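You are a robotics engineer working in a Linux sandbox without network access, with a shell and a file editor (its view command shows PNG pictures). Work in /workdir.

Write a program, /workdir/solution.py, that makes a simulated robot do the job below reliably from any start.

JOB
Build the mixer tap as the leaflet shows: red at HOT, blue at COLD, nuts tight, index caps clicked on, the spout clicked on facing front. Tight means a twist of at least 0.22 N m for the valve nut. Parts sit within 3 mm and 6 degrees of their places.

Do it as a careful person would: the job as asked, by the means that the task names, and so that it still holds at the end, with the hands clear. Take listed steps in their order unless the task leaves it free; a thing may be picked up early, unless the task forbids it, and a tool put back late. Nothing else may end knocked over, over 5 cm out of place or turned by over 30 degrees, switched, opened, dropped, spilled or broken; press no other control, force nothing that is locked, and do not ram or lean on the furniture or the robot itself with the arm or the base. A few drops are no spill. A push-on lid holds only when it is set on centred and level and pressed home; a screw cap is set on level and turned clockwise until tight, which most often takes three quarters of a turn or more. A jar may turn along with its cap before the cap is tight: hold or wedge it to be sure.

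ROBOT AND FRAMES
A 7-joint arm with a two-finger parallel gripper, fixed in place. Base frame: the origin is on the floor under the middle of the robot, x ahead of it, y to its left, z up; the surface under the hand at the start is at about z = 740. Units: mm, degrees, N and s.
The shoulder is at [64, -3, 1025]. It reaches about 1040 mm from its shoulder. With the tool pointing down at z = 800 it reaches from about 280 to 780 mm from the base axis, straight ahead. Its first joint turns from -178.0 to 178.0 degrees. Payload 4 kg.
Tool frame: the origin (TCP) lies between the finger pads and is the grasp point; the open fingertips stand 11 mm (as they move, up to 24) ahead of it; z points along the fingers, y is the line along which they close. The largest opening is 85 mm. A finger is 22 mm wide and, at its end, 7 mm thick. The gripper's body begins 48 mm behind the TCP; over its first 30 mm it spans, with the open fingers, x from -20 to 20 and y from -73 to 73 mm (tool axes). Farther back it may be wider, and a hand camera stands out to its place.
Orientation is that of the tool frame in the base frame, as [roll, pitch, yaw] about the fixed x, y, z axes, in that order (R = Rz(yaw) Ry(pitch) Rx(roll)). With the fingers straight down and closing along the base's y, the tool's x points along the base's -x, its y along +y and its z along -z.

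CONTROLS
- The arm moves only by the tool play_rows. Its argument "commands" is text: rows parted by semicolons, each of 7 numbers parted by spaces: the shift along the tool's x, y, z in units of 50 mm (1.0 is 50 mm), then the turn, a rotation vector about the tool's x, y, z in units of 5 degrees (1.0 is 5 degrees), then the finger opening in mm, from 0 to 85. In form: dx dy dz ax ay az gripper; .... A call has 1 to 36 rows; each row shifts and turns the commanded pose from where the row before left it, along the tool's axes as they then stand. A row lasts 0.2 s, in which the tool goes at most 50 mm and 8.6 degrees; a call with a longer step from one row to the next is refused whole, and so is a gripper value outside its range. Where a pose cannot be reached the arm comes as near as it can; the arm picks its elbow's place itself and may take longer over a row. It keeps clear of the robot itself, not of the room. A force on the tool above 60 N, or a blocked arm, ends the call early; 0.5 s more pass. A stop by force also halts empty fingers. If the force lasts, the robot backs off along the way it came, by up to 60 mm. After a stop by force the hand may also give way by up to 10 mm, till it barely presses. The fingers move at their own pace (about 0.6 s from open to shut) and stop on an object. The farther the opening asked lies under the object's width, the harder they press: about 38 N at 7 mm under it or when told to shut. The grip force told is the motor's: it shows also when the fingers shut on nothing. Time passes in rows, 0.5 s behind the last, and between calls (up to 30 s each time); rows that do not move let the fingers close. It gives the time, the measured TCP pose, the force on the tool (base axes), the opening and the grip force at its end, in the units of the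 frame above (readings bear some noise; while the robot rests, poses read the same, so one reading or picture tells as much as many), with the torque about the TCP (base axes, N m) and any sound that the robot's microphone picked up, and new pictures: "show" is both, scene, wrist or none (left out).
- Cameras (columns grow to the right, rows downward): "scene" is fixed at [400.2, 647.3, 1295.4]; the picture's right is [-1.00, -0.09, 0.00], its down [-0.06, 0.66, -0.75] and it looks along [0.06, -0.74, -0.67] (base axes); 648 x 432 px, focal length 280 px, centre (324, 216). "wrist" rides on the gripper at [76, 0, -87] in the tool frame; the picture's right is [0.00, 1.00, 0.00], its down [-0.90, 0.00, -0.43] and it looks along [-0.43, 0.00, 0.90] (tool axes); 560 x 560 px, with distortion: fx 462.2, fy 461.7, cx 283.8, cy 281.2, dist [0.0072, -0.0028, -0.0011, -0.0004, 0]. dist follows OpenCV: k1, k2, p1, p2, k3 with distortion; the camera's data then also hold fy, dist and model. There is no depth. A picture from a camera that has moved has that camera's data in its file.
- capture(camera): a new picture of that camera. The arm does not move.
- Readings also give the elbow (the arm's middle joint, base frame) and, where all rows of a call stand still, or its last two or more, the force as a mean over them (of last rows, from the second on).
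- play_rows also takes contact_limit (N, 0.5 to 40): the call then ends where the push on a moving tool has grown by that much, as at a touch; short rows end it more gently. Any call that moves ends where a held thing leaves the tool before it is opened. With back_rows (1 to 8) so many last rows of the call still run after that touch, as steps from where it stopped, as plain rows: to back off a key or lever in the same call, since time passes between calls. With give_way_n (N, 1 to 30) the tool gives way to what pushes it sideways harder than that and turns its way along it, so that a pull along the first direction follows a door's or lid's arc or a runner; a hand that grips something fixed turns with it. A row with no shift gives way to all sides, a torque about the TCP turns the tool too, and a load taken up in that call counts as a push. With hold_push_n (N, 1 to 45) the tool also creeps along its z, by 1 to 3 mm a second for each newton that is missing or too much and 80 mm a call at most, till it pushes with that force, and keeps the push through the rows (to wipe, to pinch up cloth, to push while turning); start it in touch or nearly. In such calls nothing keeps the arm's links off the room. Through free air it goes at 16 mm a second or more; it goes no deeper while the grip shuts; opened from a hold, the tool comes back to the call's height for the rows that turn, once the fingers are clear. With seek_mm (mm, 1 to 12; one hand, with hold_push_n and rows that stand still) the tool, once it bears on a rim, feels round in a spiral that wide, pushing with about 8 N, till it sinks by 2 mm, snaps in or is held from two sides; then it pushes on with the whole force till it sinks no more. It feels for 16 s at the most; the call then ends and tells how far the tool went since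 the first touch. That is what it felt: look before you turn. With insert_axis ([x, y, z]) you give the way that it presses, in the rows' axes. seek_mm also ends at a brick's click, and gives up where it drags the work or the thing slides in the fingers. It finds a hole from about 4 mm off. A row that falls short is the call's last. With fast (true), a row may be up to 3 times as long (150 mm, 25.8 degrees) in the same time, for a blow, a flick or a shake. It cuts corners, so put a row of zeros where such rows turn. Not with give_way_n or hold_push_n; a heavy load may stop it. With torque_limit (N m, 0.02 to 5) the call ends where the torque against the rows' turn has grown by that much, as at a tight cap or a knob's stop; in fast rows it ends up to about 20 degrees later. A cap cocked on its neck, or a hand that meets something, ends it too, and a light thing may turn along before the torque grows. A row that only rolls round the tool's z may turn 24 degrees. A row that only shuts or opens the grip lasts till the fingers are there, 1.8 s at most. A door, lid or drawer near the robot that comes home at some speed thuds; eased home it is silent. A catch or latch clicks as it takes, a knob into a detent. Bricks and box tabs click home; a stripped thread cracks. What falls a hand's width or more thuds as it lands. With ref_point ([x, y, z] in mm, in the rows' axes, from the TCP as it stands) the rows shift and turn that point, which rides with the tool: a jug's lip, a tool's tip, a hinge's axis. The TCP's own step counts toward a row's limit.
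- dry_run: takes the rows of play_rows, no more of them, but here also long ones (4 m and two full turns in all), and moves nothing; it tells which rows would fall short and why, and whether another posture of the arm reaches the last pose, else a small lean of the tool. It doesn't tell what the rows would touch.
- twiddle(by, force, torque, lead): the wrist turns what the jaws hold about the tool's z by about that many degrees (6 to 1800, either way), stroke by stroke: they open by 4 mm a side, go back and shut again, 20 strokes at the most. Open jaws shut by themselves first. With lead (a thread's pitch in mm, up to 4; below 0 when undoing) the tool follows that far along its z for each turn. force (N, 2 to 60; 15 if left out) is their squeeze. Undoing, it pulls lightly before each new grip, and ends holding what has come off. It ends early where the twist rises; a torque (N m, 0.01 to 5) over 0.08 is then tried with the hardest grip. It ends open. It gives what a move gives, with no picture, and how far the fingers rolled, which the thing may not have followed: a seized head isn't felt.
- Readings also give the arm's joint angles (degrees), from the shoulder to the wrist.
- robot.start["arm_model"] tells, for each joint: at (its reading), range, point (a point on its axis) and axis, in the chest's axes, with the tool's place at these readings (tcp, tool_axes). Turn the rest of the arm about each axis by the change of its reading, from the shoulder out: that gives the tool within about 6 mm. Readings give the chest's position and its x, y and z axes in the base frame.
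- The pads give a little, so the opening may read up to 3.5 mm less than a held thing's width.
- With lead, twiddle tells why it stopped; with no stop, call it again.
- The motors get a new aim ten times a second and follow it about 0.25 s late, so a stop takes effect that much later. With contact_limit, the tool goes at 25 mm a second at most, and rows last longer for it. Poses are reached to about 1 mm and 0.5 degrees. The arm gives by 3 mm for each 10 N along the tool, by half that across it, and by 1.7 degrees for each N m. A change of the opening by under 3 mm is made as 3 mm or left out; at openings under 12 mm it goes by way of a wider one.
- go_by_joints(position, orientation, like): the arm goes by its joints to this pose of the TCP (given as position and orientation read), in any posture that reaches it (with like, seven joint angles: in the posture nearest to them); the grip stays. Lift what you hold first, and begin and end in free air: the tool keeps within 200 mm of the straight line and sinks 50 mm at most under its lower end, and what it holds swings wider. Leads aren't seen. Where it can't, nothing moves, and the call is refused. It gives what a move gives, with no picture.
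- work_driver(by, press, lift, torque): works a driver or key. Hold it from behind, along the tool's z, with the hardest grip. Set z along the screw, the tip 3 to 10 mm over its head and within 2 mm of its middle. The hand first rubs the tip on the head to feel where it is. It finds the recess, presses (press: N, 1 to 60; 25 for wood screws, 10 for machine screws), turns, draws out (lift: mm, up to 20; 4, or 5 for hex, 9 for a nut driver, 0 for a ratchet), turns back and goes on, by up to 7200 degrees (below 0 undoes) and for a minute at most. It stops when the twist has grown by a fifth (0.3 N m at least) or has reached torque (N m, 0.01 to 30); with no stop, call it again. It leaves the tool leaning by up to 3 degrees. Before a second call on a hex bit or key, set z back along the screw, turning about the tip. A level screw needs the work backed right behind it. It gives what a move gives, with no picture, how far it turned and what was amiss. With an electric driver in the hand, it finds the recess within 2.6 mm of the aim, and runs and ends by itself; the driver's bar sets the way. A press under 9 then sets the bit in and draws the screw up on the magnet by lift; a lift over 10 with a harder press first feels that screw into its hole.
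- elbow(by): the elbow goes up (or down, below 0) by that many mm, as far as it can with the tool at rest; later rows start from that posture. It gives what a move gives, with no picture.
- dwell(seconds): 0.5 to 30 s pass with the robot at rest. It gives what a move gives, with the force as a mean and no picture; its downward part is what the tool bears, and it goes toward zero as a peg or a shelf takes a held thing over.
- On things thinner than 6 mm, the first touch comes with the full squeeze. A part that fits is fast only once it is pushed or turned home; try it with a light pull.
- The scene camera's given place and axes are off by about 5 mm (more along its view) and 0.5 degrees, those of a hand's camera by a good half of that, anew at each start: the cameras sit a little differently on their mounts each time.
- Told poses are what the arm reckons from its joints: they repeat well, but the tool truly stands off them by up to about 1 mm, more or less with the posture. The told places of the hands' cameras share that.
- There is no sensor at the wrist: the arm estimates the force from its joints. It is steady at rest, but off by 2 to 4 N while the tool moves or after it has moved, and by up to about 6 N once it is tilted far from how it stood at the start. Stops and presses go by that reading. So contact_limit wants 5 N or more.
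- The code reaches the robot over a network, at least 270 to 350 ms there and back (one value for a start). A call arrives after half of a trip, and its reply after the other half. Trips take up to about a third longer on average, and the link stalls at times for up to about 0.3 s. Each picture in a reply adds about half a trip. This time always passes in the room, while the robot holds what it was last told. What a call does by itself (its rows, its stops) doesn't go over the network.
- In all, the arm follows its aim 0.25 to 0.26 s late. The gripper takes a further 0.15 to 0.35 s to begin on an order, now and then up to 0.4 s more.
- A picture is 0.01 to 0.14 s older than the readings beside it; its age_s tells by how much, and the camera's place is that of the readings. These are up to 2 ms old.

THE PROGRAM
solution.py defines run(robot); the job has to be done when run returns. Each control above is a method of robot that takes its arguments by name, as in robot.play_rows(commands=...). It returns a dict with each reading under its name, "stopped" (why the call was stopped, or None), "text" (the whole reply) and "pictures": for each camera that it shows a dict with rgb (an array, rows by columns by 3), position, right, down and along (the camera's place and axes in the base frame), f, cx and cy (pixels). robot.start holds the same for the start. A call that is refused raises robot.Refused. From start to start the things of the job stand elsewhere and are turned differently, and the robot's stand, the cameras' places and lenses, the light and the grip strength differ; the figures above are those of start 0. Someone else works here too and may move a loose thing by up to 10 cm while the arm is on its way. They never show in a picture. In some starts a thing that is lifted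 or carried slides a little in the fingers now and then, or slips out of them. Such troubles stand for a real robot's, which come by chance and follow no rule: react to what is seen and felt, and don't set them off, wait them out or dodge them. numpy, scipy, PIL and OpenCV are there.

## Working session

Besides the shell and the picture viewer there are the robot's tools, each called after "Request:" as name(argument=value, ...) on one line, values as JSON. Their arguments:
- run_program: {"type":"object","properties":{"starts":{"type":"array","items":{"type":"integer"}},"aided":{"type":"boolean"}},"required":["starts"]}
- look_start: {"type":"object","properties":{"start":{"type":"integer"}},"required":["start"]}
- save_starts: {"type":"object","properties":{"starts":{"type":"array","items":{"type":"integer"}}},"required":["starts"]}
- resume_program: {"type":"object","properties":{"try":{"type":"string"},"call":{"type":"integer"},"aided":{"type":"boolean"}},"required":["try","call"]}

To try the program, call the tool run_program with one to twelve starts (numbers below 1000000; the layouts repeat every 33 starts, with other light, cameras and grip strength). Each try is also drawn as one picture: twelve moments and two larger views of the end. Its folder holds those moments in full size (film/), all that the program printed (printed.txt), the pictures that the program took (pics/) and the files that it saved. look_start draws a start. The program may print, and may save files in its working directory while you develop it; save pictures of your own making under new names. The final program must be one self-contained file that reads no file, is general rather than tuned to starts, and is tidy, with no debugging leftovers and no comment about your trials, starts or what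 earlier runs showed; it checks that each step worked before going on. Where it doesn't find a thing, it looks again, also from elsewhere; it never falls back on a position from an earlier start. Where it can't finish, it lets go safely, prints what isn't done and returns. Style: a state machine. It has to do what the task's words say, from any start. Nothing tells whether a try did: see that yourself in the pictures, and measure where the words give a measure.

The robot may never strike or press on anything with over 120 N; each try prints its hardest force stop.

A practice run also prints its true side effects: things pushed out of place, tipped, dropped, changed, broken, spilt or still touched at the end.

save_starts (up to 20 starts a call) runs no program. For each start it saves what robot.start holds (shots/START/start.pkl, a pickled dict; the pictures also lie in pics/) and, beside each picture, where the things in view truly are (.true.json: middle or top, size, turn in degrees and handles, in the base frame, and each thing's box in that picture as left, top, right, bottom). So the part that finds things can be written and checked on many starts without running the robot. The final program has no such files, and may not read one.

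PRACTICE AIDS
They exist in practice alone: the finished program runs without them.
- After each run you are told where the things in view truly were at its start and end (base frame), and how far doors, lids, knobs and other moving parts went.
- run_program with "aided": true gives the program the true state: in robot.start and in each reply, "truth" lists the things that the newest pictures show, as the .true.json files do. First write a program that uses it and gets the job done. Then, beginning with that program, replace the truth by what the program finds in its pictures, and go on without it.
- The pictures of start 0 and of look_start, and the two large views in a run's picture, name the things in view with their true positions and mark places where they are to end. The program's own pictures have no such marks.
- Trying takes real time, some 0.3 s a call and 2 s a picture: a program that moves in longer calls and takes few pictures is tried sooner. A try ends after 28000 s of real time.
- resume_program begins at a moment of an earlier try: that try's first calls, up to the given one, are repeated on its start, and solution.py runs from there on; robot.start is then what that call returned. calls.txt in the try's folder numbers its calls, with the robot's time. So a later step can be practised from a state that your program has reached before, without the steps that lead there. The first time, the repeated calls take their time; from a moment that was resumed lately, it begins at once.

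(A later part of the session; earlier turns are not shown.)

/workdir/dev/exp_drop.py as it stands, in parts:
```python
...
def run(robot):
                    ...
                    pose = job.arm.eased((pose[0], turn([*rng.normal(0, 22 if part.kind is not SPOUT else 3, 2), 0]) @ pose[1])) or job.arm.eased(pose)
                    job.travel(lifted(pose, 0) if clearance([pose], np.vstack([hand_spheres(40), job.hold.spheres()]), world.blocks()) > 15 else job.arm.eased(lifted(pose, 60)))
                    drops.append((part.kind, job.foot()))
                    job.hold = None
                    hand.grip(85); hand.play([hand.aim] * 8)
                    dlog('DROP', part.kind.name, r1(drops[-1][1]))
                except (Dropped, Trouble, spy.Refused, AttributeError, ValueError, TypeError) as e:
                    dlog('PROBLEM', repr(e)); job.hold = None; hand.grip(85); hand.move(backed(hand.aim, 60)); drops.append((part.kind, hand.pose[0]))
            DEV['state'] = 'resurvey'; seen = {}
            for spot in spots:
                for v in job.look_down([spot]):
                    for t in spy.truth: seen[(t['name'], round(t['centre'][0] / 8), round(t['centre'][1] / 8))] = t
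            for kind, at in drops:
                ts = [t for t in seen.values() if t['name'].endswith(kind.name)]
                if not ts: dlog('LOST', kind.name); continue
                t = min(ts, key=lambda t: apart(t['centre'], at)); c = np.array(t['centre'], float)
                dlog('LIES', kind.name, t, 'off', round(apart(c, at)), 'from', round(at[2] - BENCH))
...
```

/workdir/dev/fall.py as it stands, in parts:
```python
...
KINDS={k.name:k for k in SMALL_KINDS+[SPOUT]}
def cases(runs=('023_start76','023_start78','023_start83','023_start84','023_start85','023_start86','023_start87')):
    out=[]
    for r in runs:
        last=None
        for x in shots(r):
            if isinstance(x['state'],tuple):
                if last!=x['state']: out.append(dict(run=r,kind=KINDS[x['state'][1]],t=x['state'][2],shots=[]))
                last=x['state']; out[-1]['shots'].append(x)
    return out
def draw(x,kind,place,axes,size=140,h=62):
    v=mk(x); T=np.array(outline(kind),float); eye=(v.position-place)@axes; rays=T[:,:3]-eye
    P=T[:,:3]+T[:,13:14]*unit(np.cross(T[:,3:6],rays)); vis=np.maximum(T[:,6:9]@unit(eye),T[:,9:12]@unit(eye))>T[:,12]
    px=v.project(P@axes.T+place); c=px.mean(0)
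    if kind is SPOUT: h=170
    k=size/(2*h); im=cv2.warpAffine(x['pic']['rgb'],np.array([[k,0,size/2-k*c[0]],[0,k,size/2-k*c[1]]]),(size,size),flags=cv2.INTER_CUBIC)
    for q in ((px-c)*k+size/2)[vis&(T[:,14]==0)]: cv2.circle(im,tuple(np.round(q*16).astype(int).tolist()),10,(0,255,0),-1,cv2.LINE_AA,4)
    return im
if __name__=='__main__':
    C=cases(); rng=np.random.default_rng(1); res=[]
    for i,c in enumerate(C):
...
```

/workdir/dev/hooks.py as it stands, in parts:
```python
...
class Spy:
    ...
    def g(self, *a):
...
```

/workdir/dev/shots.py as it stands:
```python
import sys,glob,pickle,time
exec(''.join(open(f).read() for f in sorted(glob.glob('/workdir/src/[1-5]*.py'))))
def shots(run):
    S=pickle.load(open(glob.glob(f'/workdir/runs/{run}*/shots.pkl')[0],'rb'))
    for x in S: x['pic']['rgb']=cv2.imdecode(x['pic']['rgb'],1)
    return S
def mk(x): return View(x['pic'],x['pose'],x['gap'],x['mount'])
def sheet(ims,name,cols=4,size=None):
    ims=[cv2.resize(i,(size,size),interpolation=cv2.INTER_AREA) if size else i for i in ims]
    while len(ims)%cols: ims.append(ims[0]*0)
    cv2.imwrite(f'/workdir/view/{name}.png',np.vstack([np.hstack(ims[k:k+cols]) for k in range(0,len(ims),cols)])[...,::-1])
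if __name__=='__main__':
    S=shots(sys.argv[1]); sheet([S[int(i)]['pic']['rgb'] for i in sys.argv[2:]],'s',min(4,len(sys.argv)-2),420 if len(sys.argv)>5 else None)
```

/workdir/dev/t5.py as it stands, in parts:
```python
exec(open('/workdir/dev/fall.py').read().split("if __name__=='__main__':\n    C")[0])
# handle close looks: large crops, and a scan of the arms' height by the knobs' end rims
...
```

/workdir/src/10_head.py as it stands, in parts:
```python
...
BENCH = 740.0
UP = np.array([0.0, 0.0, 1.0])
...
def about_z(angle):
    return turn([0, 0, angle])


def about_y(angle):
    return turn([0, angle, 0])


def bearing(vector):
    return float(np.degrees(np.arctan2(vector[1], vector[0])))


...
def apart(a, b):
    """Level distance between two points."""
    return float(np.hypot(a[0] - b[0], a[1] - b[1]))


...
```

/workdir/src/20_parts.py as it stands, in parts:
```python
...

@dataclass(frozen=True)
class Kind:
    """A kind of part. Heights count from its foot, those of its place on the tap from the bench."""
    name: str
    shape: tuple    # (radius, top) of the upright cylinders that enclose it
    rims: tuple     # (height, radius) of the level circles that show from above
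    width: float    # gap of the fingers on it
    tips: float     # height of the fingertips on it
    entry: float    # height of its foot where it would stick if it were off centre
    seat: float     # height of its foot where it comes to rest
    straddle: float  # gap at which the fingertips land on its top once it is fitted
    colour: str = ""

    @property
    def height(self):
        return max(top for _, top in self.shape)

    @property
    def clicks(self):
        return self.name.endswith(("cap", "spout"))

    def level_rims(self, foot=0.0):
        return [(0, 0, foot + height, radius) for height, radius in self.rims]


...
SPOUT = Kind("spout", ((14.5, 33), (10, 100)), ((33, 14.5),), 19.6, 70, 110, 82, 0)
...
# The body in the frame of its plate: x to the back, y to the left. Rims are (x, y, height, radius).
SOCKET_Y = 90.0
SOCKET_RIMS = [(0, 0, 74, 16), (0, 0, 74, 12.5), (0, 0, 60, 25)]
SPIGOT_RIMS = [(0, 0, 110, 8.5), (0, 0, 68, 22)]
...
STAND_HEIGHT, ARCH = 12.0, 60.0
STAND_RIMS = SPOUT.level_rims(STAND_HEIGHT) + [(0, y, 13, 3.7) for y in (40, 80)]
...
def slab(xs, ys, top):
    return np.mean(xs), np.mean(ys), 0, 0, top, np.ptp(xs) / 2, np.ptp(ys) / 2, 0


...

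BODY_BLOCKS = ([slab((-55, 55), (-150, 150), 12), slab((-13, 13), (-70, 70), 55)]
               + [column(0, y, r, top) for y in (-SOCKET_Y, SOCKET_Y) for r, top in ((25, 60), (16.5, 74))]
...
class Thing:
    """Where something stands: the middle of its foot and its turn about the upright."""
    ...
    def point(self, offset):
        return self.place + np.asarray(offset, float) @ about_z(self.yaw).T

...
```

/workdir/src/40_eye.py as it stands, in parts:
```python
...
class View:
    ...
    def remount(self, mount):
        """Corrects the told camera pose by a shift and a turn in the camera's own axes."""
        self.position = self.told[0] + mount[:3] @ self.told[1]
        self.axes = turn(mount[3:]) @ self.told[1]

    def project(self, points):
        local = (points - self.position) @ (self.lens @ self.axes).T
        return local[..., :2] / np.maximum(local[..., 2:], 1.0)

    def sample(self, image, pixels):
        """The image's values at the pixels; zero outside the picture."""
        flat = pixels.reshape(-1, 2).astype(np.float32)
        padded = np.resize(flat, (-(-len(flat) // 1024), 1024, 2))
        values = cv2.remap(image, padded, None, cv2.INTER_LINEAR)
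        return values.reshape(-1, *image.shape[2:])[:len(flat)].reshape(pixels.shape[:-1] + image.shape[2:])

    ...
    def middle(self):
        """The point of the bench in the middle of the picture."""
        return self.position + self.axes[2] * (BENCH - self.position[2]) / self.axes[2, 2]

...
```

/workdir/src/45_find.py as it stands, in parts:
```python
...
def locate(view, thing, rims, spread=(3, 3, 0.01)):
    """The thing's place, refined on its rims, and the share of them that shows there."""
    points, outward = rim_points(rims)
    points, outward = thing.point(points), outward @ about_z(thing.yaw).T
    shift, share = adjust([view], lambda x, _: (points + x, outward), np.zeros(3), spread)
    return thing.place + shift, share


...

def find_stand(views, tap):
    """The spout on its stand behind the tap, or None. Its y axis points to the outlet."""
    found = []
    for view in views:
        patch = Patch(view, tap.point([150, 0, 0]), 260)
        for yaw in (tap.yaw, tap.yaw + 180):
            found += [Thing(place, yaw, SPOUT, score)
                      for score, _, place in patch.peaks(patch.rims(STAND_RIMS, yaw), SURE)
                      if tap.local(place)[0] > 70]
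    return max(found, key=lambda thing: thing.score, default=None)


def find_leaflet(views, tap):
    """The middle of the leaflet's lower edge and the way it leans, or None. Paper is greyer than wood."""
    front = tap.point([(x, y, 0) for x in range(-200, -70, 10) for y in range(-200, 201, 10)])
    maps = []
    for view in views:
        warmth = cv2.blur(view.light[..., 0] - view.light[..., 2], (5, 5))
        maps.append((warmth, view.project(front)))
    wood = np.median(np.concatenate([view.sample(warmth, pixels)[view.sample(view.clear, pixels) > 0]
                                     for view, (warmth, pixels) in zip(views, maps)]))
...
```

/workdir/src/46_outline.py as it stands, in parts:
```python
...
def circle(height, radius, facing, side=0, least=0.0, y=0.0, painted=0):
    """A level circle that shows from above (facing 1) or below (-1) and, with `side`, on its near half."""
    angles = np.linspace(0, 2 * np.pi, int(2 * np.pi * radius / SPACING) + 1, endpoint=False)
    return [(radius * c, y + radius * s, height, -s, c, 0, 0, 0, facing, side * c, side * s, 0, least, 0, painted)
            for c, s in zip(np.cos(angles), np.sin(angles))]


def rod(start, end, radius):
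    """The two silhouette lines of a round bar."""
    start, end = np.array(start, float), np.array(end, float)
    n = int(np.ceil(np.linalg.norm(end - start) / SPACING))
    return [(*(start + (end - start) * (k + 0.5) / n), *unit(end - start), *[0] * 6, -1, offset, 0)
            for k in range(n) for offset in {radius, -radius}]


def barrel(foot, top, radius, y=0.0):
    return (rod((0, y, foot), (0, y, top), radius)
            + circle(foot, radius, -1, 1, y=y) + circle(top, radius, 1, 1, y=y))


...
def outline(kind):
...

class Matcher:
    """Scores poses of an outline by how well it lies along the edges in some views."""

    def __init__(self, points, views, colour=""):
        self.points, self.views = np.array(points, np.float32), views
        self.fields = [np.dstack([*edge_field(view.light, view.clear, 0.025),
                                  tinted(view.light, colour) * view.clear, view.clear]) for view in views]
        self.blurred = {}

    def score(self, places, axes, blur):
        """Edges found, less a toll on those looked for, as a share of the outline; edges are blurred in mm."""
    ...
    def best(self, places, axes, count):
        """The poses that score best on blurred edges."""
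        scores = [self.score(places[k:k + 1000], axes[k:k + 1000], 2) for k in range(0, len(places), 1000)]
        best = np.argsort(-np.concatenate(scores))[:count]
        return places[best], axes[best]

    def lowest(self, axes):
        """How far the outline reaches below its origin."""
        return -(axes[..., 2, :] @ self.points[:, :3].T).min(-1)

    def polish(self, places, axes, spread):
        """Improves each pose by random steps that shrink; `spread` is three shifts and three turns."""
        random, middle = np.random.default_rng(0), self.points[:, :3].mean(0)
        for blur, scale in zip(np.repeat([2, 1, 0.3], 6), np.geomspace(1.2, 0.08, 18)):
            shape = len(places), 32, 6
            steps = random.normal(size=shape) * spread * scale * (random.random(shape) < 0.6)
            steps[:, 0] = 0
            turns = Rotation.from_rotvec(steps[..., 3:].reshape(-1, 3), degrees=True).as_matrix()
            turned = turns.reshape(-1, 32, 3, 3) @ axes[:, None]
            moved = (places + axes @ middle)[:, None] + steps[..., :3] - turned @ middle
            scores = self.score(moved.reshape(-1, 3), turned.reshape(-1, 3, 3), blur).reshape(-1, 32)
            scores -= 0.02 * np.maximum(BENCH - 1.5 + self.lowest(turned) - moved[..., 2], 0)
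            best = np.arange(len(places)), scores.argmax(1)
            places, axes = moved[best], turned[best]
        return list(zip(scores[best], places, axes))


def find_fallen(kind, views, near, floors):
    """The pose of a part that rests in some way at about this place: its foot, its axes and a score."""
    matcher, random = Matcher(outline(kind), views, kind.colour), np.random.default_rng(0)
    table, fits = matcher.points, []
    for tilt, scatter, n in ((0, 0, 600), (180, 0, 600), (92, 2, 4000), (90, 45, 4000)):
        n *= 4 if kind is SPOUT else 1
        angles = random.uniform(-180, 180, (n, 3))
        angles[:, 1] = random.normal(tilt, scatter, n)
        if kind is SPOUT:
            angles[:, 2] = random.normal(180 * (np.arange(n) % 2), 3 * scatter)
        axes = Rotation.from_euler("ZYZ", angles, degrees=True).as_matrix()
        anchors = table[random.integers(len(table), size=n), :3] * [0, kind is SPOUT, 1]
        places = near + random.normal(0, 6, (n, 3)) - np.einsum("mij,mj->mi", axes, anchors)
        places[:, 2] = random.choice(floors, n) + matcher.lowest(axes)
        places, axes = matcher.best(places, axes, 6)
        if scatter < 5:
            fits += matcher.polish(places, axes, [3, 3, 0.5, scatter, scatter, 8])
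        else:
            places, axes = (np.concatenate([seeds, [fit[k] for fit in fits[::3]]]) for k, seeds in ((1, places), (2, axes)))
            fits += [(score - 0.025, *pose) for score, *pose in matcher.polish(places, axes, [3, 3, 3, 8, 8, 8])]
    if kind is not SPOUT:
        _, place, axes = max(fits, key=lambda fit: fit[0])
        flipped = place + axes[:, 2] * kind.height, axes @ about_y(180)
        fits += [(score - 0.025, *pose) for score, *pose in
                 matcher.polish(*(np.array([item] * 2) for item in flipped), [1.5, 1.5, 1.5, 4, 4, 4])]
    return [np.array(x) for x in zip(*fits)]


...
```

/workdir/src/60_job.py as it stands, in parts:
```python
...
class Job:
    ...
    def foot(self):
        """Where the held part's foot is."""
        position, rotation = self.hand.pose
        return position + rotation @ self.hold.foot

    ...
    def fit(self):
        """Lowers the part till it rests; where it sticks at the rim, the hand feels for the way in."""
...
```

```bash
cd /workdir && python - <<'E'
p='/workdir/src/46_outline.py'; s=open(p).read()
a=s.index('def find_fallen(')
s=s[:a]+'''def find_pose(kind, views, near):
    """The pose of a part that rests in any way on the bench or the plate and covers about this place."""
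    matcher, random = Matcher(outline(kind), views, kind.colour), np.random.default_rng(0)
    spots, fits = matcher.points[:, :3], []

    def seeds(tilt, scatter, n):
        n *= 4 if kind is SPOUT else 1
        angles = np.column_stack([random.uniform(0, 360, n), random.normal(tilt, scatter, n), random.uniform(0, 360, n)])
        if kind is SPOUT:
            angles[:, 2] = random.normal(180 * (np.arange(n) % 2), 3 * scatter)
        axes = Rotation.from_euler("ZYZ", angles, degrees=True).as_matrix()
        anchors = random.choice(spots, n) * np.where(kind is SPOUT, 1, random.random((n, 1)) ** [1, 1, 0])
        places = near + random.normal(0, 5, (n, 3)) - np.einsum("mij,mj->mi", axes, anchors)
        places[:, 2] = random.choice([BENCH, BENCH, BENCH + PLATE_HEIGHT], n) + matcher.lowest(axes)
        return matcher.best(places, axes, 6)

    def askew(poses, spread):
        """Free fits, which have to be clearly better than those in a plain resting posture."""
        return [(score - 0.025, pose) for score, pose in matcher.polish(poses, np.repeat([spread, 2.7 * spread], 3))]

    for tilt, scatter, n in ((0, 0, 1500), (180, 0, 1500), (92, 2, 5000))[2 * (kind is SPOUT):]:
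        fits += matcher.polish(seeds(tilt, scatter, n), [3, 3, 0.5, scatter, scatter, 8])
    fits += askew(seeds(90, 20 if kind is SPOUT else 45, 4000) + [pose for _, pose in fits[::3]], 3)
    _, (foot, axes) = max(fits, key=lambda fit: fit[0])
    fits += askew([(foot + axes[:, 2] * kind.height, axes @ about_y(180))] * 2, 1.5)
    score, (foot, axes) = max(fits, key=lambda fit: fit[0])
    return Fallen(kind, foot, axes, score)


def find_changes(views, earlier, grid):
    """The places, on a grid of points, where the views show edges that earlier ones do not; best first."""
    def contrast(light):
        return np.linalg.norm(np.dstack([cv2.Sobel(light, cv2.CV_32F, *order, scale=1 / 8)
                                         for order in ((1, 0), (0, 1))]), axis=-1)

    total, count = 0, 0.5
    for view, before in zip(views, earlier):
        corners = view.middle() + [(x, y, 0) for x in (-200, 200) for y in (-200, 200)]
        warp = cv2.getPerspectiveTransform(*(np.float32(v.project(corners)) for v in (before, view)))
        known, clear = (cv2.warpPerspective(image, warp, view.size) for image in (contrast(before.light), before.clear))
        new = np.clip((contrast(view.light) - 1.3 * cv2.dilate(known, np.ones((3, 3), np.uint8))) / 0.05 - 0.4, 0, 1)
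        clear = np.float32(clear * view.clear)
        total = total + view.sample(cv2.GaussianBlur(new * clear, (0, 0), 10), view.project(grid))
        count = count + view.sample(cv2.GaussianBlur(clear, (0, 0), 10), view.project(grid))
    change = total / count
    peaks = (change > 0.09) & (change == cv2.dilate(change, np.ones((15, 15), np.uint8)))
    return grid[peaks][np.argsort(-change[peaks])]
'''
s=s.replace('''        best = np.argsort(-np.concatenate(scores))[:count]
        return places[best], axes[best]
''','''        return [(places[k], axes[k]) for k in np.argsort(-np.concatenate(scores))[:count]]
''')
s=s.replace('''    def polish(self, places, axes, spread):''','''    def polish(self, poses, spread):''').replace('''        random, middle = np.random.default_rng(0), self.points[:, :3].mean(0)
''','''        random, middle = np.random.default_rng(0), self.points[:, :3].mean(0)
        places, axes = map(np.array, zip(*poses))
''').replace("return list(zip(scores[best], places, axes))","return list(zip(scores[best], zip(places, axes)))")
s=s.replace('''class Matcher:''','''@dataclass
class Fallen:
    """A part in any posture: the middle of its foot and its axes."""
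    kind: Kind
    foot: np.ndarray
    axes: np.ndarray
    score: float = 0.0

    @property
    def tilt(self):
        return float(np.degrees(np.arccos(np.clip(self.axes[2, 2], -1, 1))))

    @property
    def spots(self):
        return self.foot + np.array(outline(self.kind))[:, :3] @ self.axes.T

    @property
    def waist(self):
        return self.foot + self.kind.waist * self.axes[:, 2]


class Matcher:''')
open(p,'w').write(s)
p='/workdir/src/20_parts.py'; s=open(p).read()
s=s.replace("SOCKET_Y = 90.0\n","SOCKET_Y, PLATE_HEIGHT = 90.0, 12.0\n").replace("slab((-55, 55), (-150, 150), 12)","slab((-55, 55), (-150, 150), PLATE_HEIGHT)")
s=s.replace('''    @property
    def clicks(self):''','''    @property
    def waist(self):
        """The height at which it is gripped when it has fallen."""
        return self.tips if self.name == "spout" else self.shape[0][1] / 2

    @property
    def clicks(self):''')
open(p,'w').write(s)
E
cat > dev/t6.py <<'E'
exec(open('/workdir/dev/fall.py').read().split("if __name__=='__main__':\n    C")[0])
ims=[]
for r in sys.argv[1:]:
    r='023_start'+r
    S=shots(r); first=[x for x in S if x['state']=='survey'][:8]; mount=S[-1]['mount']; tap=Thing(*S[-1]['tap'])
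    rounds=[]; last=None
    for x in S:
        if x['state']=='resurvey':
            if last!='resurvey': rounds.append([])
            rounds[-1].append(x)
        last=x['state']
    rounds=[q[k:k+8] for q in rounds for k in range(0,len(q),8)]
    grid=tap.point(np.stack(np.meshgrid(np.arange(-400,421,3),np.arange(-600,601,3),[10]),-1)[:,:,0])
    prev=first
    for q in rounds:
        old=[mk(x) for x in prev]; [v.remount(mount) for v in old]; new=[mk(x) for x in q]
        T0=[t for x in prev for t in x['truth']]; T=[]
        for t in [t for x in q for t in x['truth']]:
            if not any(o['name']==t['name'] and np.linalg.norm(np.subtract(o['centre'],t['centre']))<4 and abs(o['tilt']-t['tilt'])<5 for o in T0+T) and t['name']!='leaflet': T.append(t)
        P=find_changes(new,old,grid)[:6]
        for t in T:
            kind=[k for n,k in KINDS.items() if t['name'].endswith(n)][0]; t0=time.time(); fits=[]
            if t['centre'][0]<200 or t['centre'][0]>1000 or t['centre'][1]<-800: continue
            for p in P:
                vs=sorted([v for v in new if v.sample(v.clear,v.project(p[None]))[0]],key=lambda v:apart(v.position,p))[:3]
                if vs: fits.append(find_pose(kind,vs,p))
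            fits.sort(key=lambda f:-f.score); f=fits[0]; near=lambda f:apart(f.spots.mean(0),t['centre'])<(45 if kind is SPOUT else 15)
            wrong=max([g.score for g in fits if not near(g)],default=0); right=max([g for g in fits if near(g)],key=lambda g:g.score,default=None)
            print(r[-2:],'%-8s true %3d'%(kind.name[-8:],t['tilt']),right and 'got %3d S %.2f'%(right.tilt,right.score),'others %.2f'%wrong,'%.0fs'%(time.time()-t0),'' if near(f) else 'WRONG PLACE')
            if kind is SPOUT:
                xs=sorted(q,key=lambda x:apart(mk(x).middle(),f.foot))[:2]; ims+= [draw(x,kind,f.foot,f.axes,280) for x in xs]
        prev=q
if ims: sheet(ims,'g'+sys.argv[1],6)
E
(python dev/t6.py 78 83 86 > /tmp/a.txt &  python dev/t6.py 84 87 76 85 > /tmp/b.txt; wait); cat /tmp/a.txt /tmp/b.txt | sort -k2,3 | awk '{printf "%s;  ", $0; if (NR%2==0) print ""}'; python -c "
import cv2,numpy as np
cv2.imwrite('view/f.png',np.vstack([cv2.imread('view/g78.png'),cv2.imread('view/g84.png')]))"
```

```text
76 alve nut true 180 got 179 S 0.24 others 0.11 9s ;  83 alve nut true 180 got  92 S 0.06 others 0.04 6s ;  
83 alve nut true 180 got 180 S 0.28 others 0.00 7s ;  84 alve nut true  45 got 179 S 0.04 others 0.10 6s WRONG PLACE;  
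84 alve nut true 180 got 178 S 0.19 others 0.11 8s ;  85 alve nut true 180 got 179 S 0.27 others 0.08 2s ;  
86 alve nut true 180 got 173 S 0.22 others 0.05 8s ;  86 alve nut true 180 got 179 S 0.27 others 0.09 7s ;  
86 alve nut true 180 got 180 S 0.21 others 0.06 5s ;  87 alve nut true 180 got 179 S 0.28 others 0.07 8s ;  
76 e shroud true   0 got   0 S 0.23 others 0.24 11s WRONG PLACE;  76 e shroud true 180 got 180 S 0.24 others 0.23 7s ;  
78 e shroud true   0 got   0 S 0.25 others 0.08 8s ;  78 e shroud true  25 got  25 S 0.19 others 0.05 8s ;  
83 e shroud true   0 got   0 S 0.22 others 0.04 12s ;  86 e shroud true   0 got   0 S 0.17 others 0.02 8s ;  
86 e shroud true 180 got 180 S 0.22 others 0.07 10s ;  76 ed valve true  98 got  97 S 0.17 others 0.03 7s ;  
78 ed valve true  90 got  90 S 0.21 others 0.03 3s ;  83 ed valve true   0 got   0 S 0.14 others 0.02 7s ;  
84 ed valve true  98 got  97 S 0.18 others 0.18 4s WRONG PLACE;  86 ed valve true   0 got   0 S 0.11 others 0.03 7s ;  
87 ed valve true  90 got  90 S 0.20 others 0.04 8s ;  78 ing ring true   0 got   0 S 0.35 others 0.03 5s ;  
83 ing ring true 180 got 179 S 0.35 others 0.08 6s ;  84 ing ring true  25 got  24 S 0.33 others 0.04 5s ;  
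85 ing ring true 180 got 179 S 0.38 others 0.14 2s ;  86 ing ring true   0 got   0 S 0.37 others 0.14 5s ;  
87 ing ring true 180 got 179 S 0.35 others 0.07 5s ;  76 ndex cap true 180 got   0 S 0.18 others 0.33 5s WRONG PLACE;  
78 ndex cap true   0 got   0 S 0.44 others 0.19 4s ;  78 ndex cap true 180 got 179 S 0.19 others 0.13 4s ;  
83 ndex cap true 180 got 151 S 0.15 others 0.09 4s ;  83 ndex cap true 180 got 179 S 0.20 others 0.08 5s ;  
84 ndex cap true 180 got 180 S 0.07 others 0.39 3s WRONG PLACE;  84 ndex cap true 180 got 180 S 0.19 others 0.14 4s ;  
86 ndex cap true  87 got  25 S 0.10 others 0.04 4s ;  86 ndex cap true 180 got 179 S 0.16 others 0.12 3s ;  
87 ndex cap true  86 got  84 S 0.13 others 0.15 4s WRONG PLACE;  87 ndex cap true 180 got 179 S 0.19 others 0.06 5s ;  
76 s handle true   0 got   0 S 0.13 others 0.07 6s ;  78 s handle true   0 got   0 S 0.12 others 0.02 4s ;  
78 s handle true   0 got   0 S 0.13 others 0.01 2s ;  83 s handle true   0 got   0 S 0.09 others 0.06 5s ;  
83 s handle true 180 got 180 S 0.10 others 0.01 5s ;  84 s handle true   0 got   0 S 0.09 others 0.07 8s ;  
84 s handle true   0 got   0 S 0.15 others -0.01 4s ;  84 s handle true 180 got 180 S 0.09 others 0.02 7s ;  
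86 s handle true   0 got   0 S 0.10 others 0.06 5s ;  86 s handle true   0 got   0 S 0.12 others -0.05 4s ;  
87 s handle true   0 got   0 S 0.14 others 0.01 6s ;  87 s handle true 180 got 179 S 0.10 others 0.01 6s ;  
78 spout    true 108 got 106 S 0.09 others 0.00 34s ;  83 spout    true  93 got  95 S 0.11 others -0.01 42s ;  
84 spout    true  97 got  96 S 0.14 others 0.00 40s ;  86 spout    true 104 got 103 S 0.11 others 0.00 39s ;  
87 spout    true   0 got 106 S 0.02 others -0.03 34s ;  87 spout    true   5 got 111 S 0.01 others 0.00 38s ;  
87 spout    true  90 got  97 S 0.12 others 0.01 33s ;  76 t collar true 180 got 179 S 0.27 others 0.11 6s ;  
78 t collar true   0 got   0 S 0.26 others 0.04 7s ;  83 t collar true   0 got   0 S 0.27 others 0.11 9s ;  
84 t collar true   0 got   0 S 0.23 others 0.11 11s ;  86 t collar true  90 got  90 S 0.06 others 0.09 7s WRONG PLACE;  
87 t collar true  90 got  89 S 0.08 others 0.12 10s WRONG PLACE;  76 ue valve true   0 got   0 S 0.15 others 0.04 8s ;  
78 ue valve true  90 got  92 S 0.23 others 0.02 5s ;  83 ue valve true  90 got  95 S 0.14 others 0.03 8s ;  
83 ue valve true  98 got  97 S 0.19 others 0.05 7s ;  84 ue valve true  98 got  97 S 0.28 others 0.07 5s ;  
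87 ue valve true  90 got  89 S 0.18 others 0.06 7s ;  
```

```bash
cd /workdir && ls -la view/f.png && cat src/46_outline.py | wc -l
```

```text
-rw-r--r-- 1 agent agent 1459835 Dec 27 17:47 view/f.png
181
```

View /workdir/view/f.png

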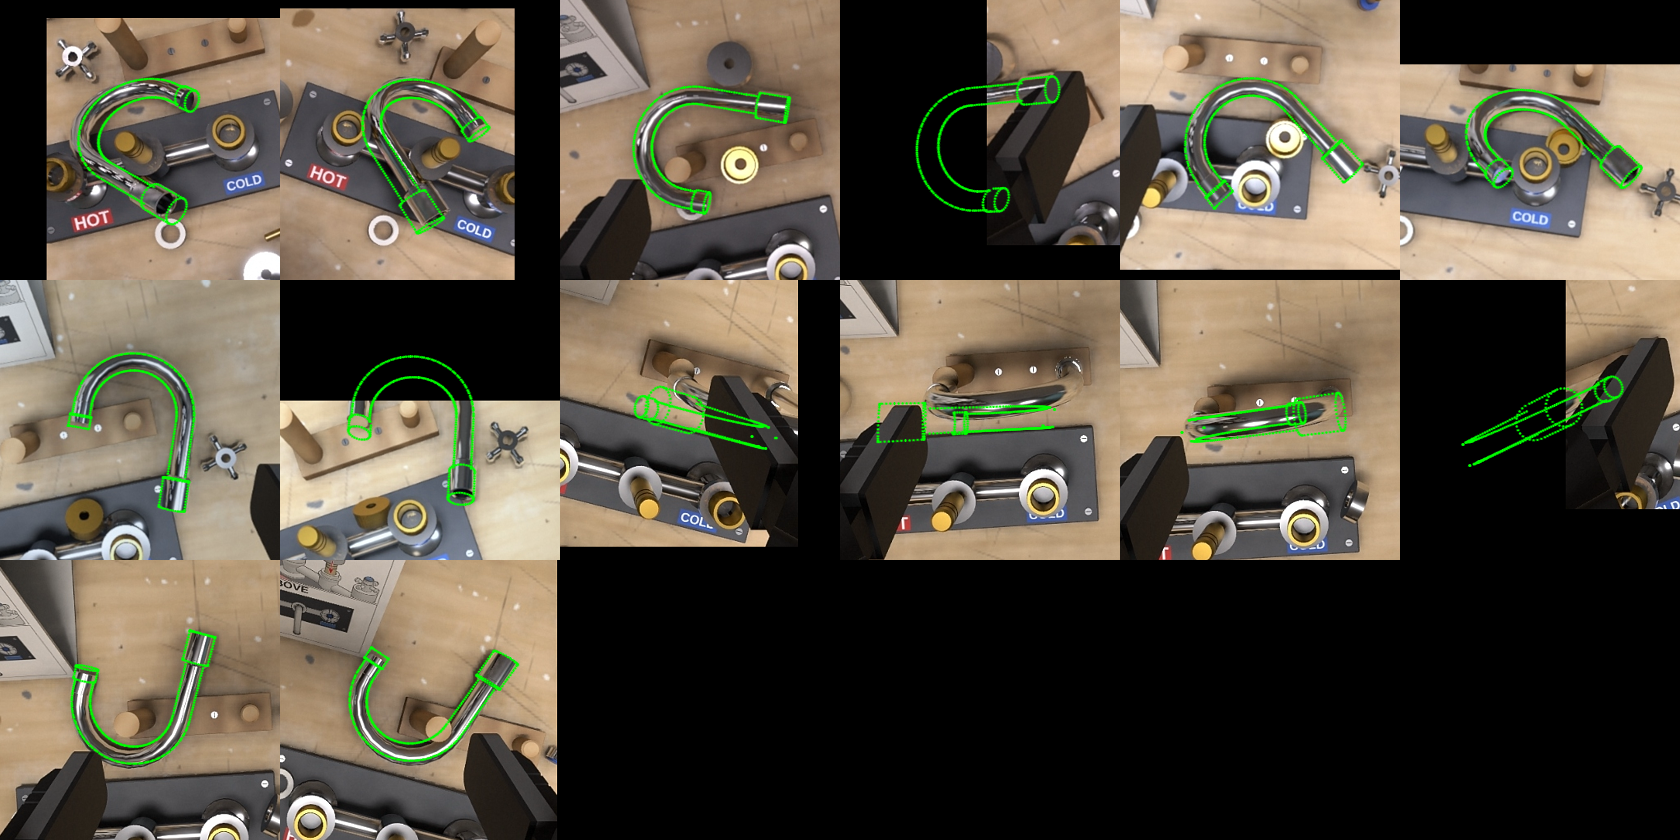

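```bash
cd /workdir && cp -r src /tmp/src_before_recovery && python - <<'E'
p='/workdir/src/46_outline.py'; s=open(p).read()
s=s.replace('''def find_pose(kind, views, near):
    """The pose of a part that rests in any way on the bench or the plate and covers about this place."""''',
'''def find_pose(kind, views, near, guesses=()):
    """The pose of a part that covers about this place and rests in any way on the bench or the plate."""''')
s=s.replace('''    fits += askew(seeds(90, 20 if kind is SPOUT else 45, 4000) + [pose for _, pose in fits[::3]], 3)''',
'''    fits += askew([*seeds(90, 20 if kind is SPOUT else 45, 4000), *(pose for _, pose in fits[::3]), *guesses], 3)''')
s=s.replace('''def find_changes(''','''def fit_upright(points, views, things, spread):
    """The best of these upright poses of an outline, improved within a spread of shift, height and yaw."""
    matcher = Matcher(points, views)
    poses = matcher.best(*map(np.array, zip(*((thing.place, about_z(thing.yaw)) for thing in things))), 4)
    score, (place, axes) = max(matcher.polish(poses, [spread[0], spread[0], spread[1], 0, 0, spread[2]]),
                               key=lambda fit: fit[0])
    return Thing(place, bearing(axes[:, 0]), SPOUT, score)


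def stand_outline():
    """The spout and the board that it stands on, from the spout's foot."""
    corners = [(-25, -25, 0), (25, -25, 0), (25, 145, 0), (-25, 145, 0)]
    return (outline(SPOUT) + circle(1, 3.7, 1, y=40) + circle(1, 3.7, 1, y=80)
            + [point for a, b in zip(corners, corners[1:] + corners[:1]) for point in rod(a, b, 0)])


def find_stand(views, tap):
    """The spout on its stand behind the tap, or None. Its y axis points to the outlet."""
    places = tap.point([(x, y, STAND_HEIGHT) for x in range(80, 260, 4) for y in range(-300, 301, 4)])
    things = [Thing(place, tap.yaw + side) for place in places for side in (0, 180)]
    rough = fit_upright(stand_outline()[::3], views, things, (2, 0, 1))
    spout = fit_upright(stand_outline(), views, [rough], (1, 0, 0.5))
    return spout if spout.score > 0.06 else None


def find_changes(''')
open(p,'w').write(s)
p='/workdir/src/45_find.py'; s=open(p).read()
a=s.index('def find_stand('); b=s.index('def find_leaflet(')
s=s[:a]+s[b:]; open(p,'w').write(s)
E
cat > dev/t7.py <<'E'
exec(open('/workdir/dev/shots.py').read().split("if __name__")[0])
import re,os
for d in sorted(glob.glob('/workdir/runs/02[1-3]_*'))[int(sys.argv[1])::2]:
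    r=os.path.basename(d); S=shots(r); sv=[x for x in S if x['state']=='survey']
    if len(sv)<9: continue
    x=sv[8]; t=[t for q in S for t in q['truth'] or [] if t['name'].endswith('spout')]
    if not t: continue
    t=t[0]; tap=Thing(*x['tap']); t0=time.time(); v=mk(x); v.remount(S[-1]['mount'])
    f=find_stand([v],tap); out='%s %.1fs '%(r,time.time()-t0)+('NONE' if not f else 'S %.2f yaw %.1f err %s'%(f.score,f.yaw,np.round(f.point([0,59,0])-t['centre'],1)[:2]))
    ap=[x for x in S if x['state']=='approach' and x['step']==12 and r[:3]!='023']
    if f and ap:
        v=mk(ap[0]); g=fit_upright(stand_outline(),[v],[f],(1,0,0.3)); old=locate(v,Thing(f.place-12*UP,f.yaw),STAND_RIMS)[0]
        out+=' close S %.2f yaw %.1f err %s old %s'%(g.score,g.yaw,np.round(g.place+[0,59,0]-t['centre'],1)[:2],np.round(old+[0,59,0]-t['centre'],1)[:2])
    cs=[x for x in S if x['state']=='check_spout']
    if cs:
        x=cs[0]; tap=Thing(*x['tap']); g=fit_upright(outline(SPOUT),[mk(x)],[Thing(tap.point([0,0,82]),a) for a in range(0,360,4)],(0.7,1,2))
        out+=' | fitted S %.2f yaw %.1f %s'%(g.score,g.yaw-tap.yaw,np.round(g.place-tap.point([0,0,82]),1))
    print(out)
E
(python dev/t7.py 0 > /tmp/a.txt & python dev/t7.py 1 > /tmp/b.txt; wait); cat /tmp/a.txt /tmp/b.txt | sort
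```

```text
021_start66 0.9s S 0.17 yaw -0.3 err [0.4 0.7] close S 0.05 yaw -0.4 err [0.8 0.7] old [1.1 0.7] | fitted S 0.12 yaw 88.7 [ 0.3  0.2 -2.9]
021_start67 0.9s S 0.13 yaw -0.1 err [-0.4 -0.6] close S 0.06 yaw 0.0 err [-0.9  0.2] old [-0.4  0. ] | fitted S 0.09 yaw 89.3 [-0.1 -0.2 -1.4]
021_start68 0.8s S 0.15 yaw -0.1 err [-0.4 -0.3] close S 0.06 yaw -0.1 err [-0.7 -0.3] old [-0.2 -0.4] | fitted S 0.11 yaw 87.9 [ 0.4  0.4 -3.1]
021_start69 0.8s S 0.13 yaw 0.1 err [-0.4  0.6] close S 0.06 yaw 0.0 err [0. 1.] old [0.4 0.8] | fitted S 0.10 yaw 88.2 [ 0.2  0.4 -2.7]
022_start70 0.8s S 0.12 yaw -0.2 err [-1.1  0. ]
022_start71 0.8s S 0.15 yaw -0.2 err [-0.5 -0.5] close S 0.07 yaw 0.2 err [-0.9 -0.7] old [-0.5 -0.8] | fitted S 0.10 yaw 87.4 [ 0.1  0.3 -3.4]
022_start72 0.6s S 0.15 yaw -90.1 err [0.9 1.1] close S 0.05 yaw -90.0 err [-57.5  60. ] old [-57.7  59.8] | fitted S 0.12 yaw 89.6 [-0.3 -0.  -2.1]
022_start73 0.9s S 0.15 yaw -0.2 err [ 0.6 -0.5]
022_start74 0.6s S 0.16 yaw -0.1 err [1.1 0.5] close S 0.06 yaw 0.0 err [0.7 0.7] old [1.2 0.6] | fitted S 0.10 yaw 89.1 [-0.1  0.3 -3.3]
022_start75 0.5s S 0.15 yaw -0.2 err [ 0.1 -0.1] close S 0.06 yaw 0.0 err [-0.4  0.5] old [0.  0.5] | fitted S 0.10 yaw 88.9 [ 0.4 -0.1 -2. ]
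022_start77 0.6s S 0.15 yaw -0.1 err [ 0.5 -0.2] close S 0.06 yaw -0.2 err [-0.  -0.2] old [ 0.6 -0.3] | fitted S 0.10 yaw 89.3 [ 0.1  0.2 -2. ]
022_start79 0.7s S 0.14 yaw -0.1 err [0.7 0.1] close S 0.05 yaw -0.3 err [-0.1 -0.1] old [ 0.7 -0.2] | fitted S 0.09 yaw 88.9 [ 0.2  0.  -2. ]
022_start80 0.7s S 0.16 yaw -0.1 err [-0.9 -0.9] close S 0.06 yaw 0.2 err [-0.6 -0.7] old [-0.3 -0.8] | fitted S 0.11 yaw 89.3 [ 0.1  0.4 -1.5]
022_start81 0.8s S 0.15 yaw -0.1 err [ 0.4 -0.7]
023_start76 0.7s S 0.17 yaw -0.2 err [-1.3 -0.6]
023_start78 0.7s S 0.16 yaw -0.1 err [0.3 0.1]
023_start82 0.5s S 0.13 yaw -0.2 err [2.7 2. ]
023_start83 0.4s S 0.14 yaw -0.1 err [0.3 0.2]
023_start84 0.7s S 0.17 yaw -0.1 err [0.6 0.5]
023_start85 0.4s S 0.17 yaw -0.3 err [ 0.6 -0.2]
023_start86 0.5s S 0.16 yaw -0.1 err [ 0.1 -0.5]
023_start87 0.4s S 0.16 yaw -0.1 err [ 0.3 -0.4]
```

```bash
cd /workdir && cat > dev/t8.py <<'E'
exec(open('/workdir/dev/fall.py').read().split("if __name__=='__main__':\n    C")[0])
import os
data=[]
for d in sorted(glob.glob('/workdir/runs/02[1-2]_*')):
    r=os.path.basename(d); S=shots(r); sv=[x for x in S if x['state']=='survey']
    if len(sv)<9: continue
    v=mk(sv[8]); v.remount(S[-1]['mount']); f=find_stand([v],Thing(*sv[8]['tap']))
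    vs=[v]+[mk(x) for x in S if x['state']=='approach' and x['step']==12][:1]
    data.append((Matcher(outline(SPOUT),vs),f.place,about_z(f.yaw)))
def model(hub=33,rh=14.5,c=100,R=60,r=10,o0=72,o1=86,ro=12):
    arch=[(0,R-R*np.cos(a),c+R*np.sin(a)) for a in np.linspace(0,np.pi,32)]; path=[(0,0,hub+3)]+arch+[(0,2*R,o1+2)]
    return barrel(0,hub,rh)+barrel(o0,o1,ro,2*R)+[p for a,b in zip(path,path[1:]) for p in rod(a,b,r)]
def sc(**k):
    P=np.array(model(**k),np.float32); t=0
    for M,p,a in data: M.points=P; t+=M.score(p[None],a[None],0.3)[0]*len(P)
    return t/len(data)
best=dict(hub=33,rh=14.5,c=100,R=60,r=10,o0=72,o1=86,ro=12)
for it in range(2):
    for k,st in dict(c=1,r=.25,R=.5,hub=1,rh=.25,o0=1,o1=1,ro=.25).items():
        vals=best[k]+st*np.arange(-5,6); s=[sc(**{**best,k:v}) for v in vals]; best[k]=float(vals[np.argmax(s)])
        if it: print(k,best[k],np.round(s,0))
E
python dev/t8.py
```

```text
c 99.0 [ 2.  3.  7. 17. 31. 42. 36. 22. 11.  6.  4.]
r 9.75 [ 23.  29.  34.  38.  41.  42.  38.  27.  13.  -1. -11.]
R 60.5 [10. 12. 17. 31. 38. 42. 40. 32. 26. 18. 13.]
hub 35.0 [38. 39. 41. 42. 42. 42. 41. 40. 38. 37. 36.]
rh 14.5 [30. 33. 36. 39. 41. 42. 41. 40. 37. 34. 32.]
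o0 74.0 [39. 40. 41. 41. 42. 42. 42. 41. 41. 40. 40.]
o1 96.0 [41. 41. 42. 42. 42. 42. 42. 43. 43. 43. 43.]
ro 11.5 [43. 43. 44. 44. 44. 43. 43. 42. 41. 39. 38.]
```

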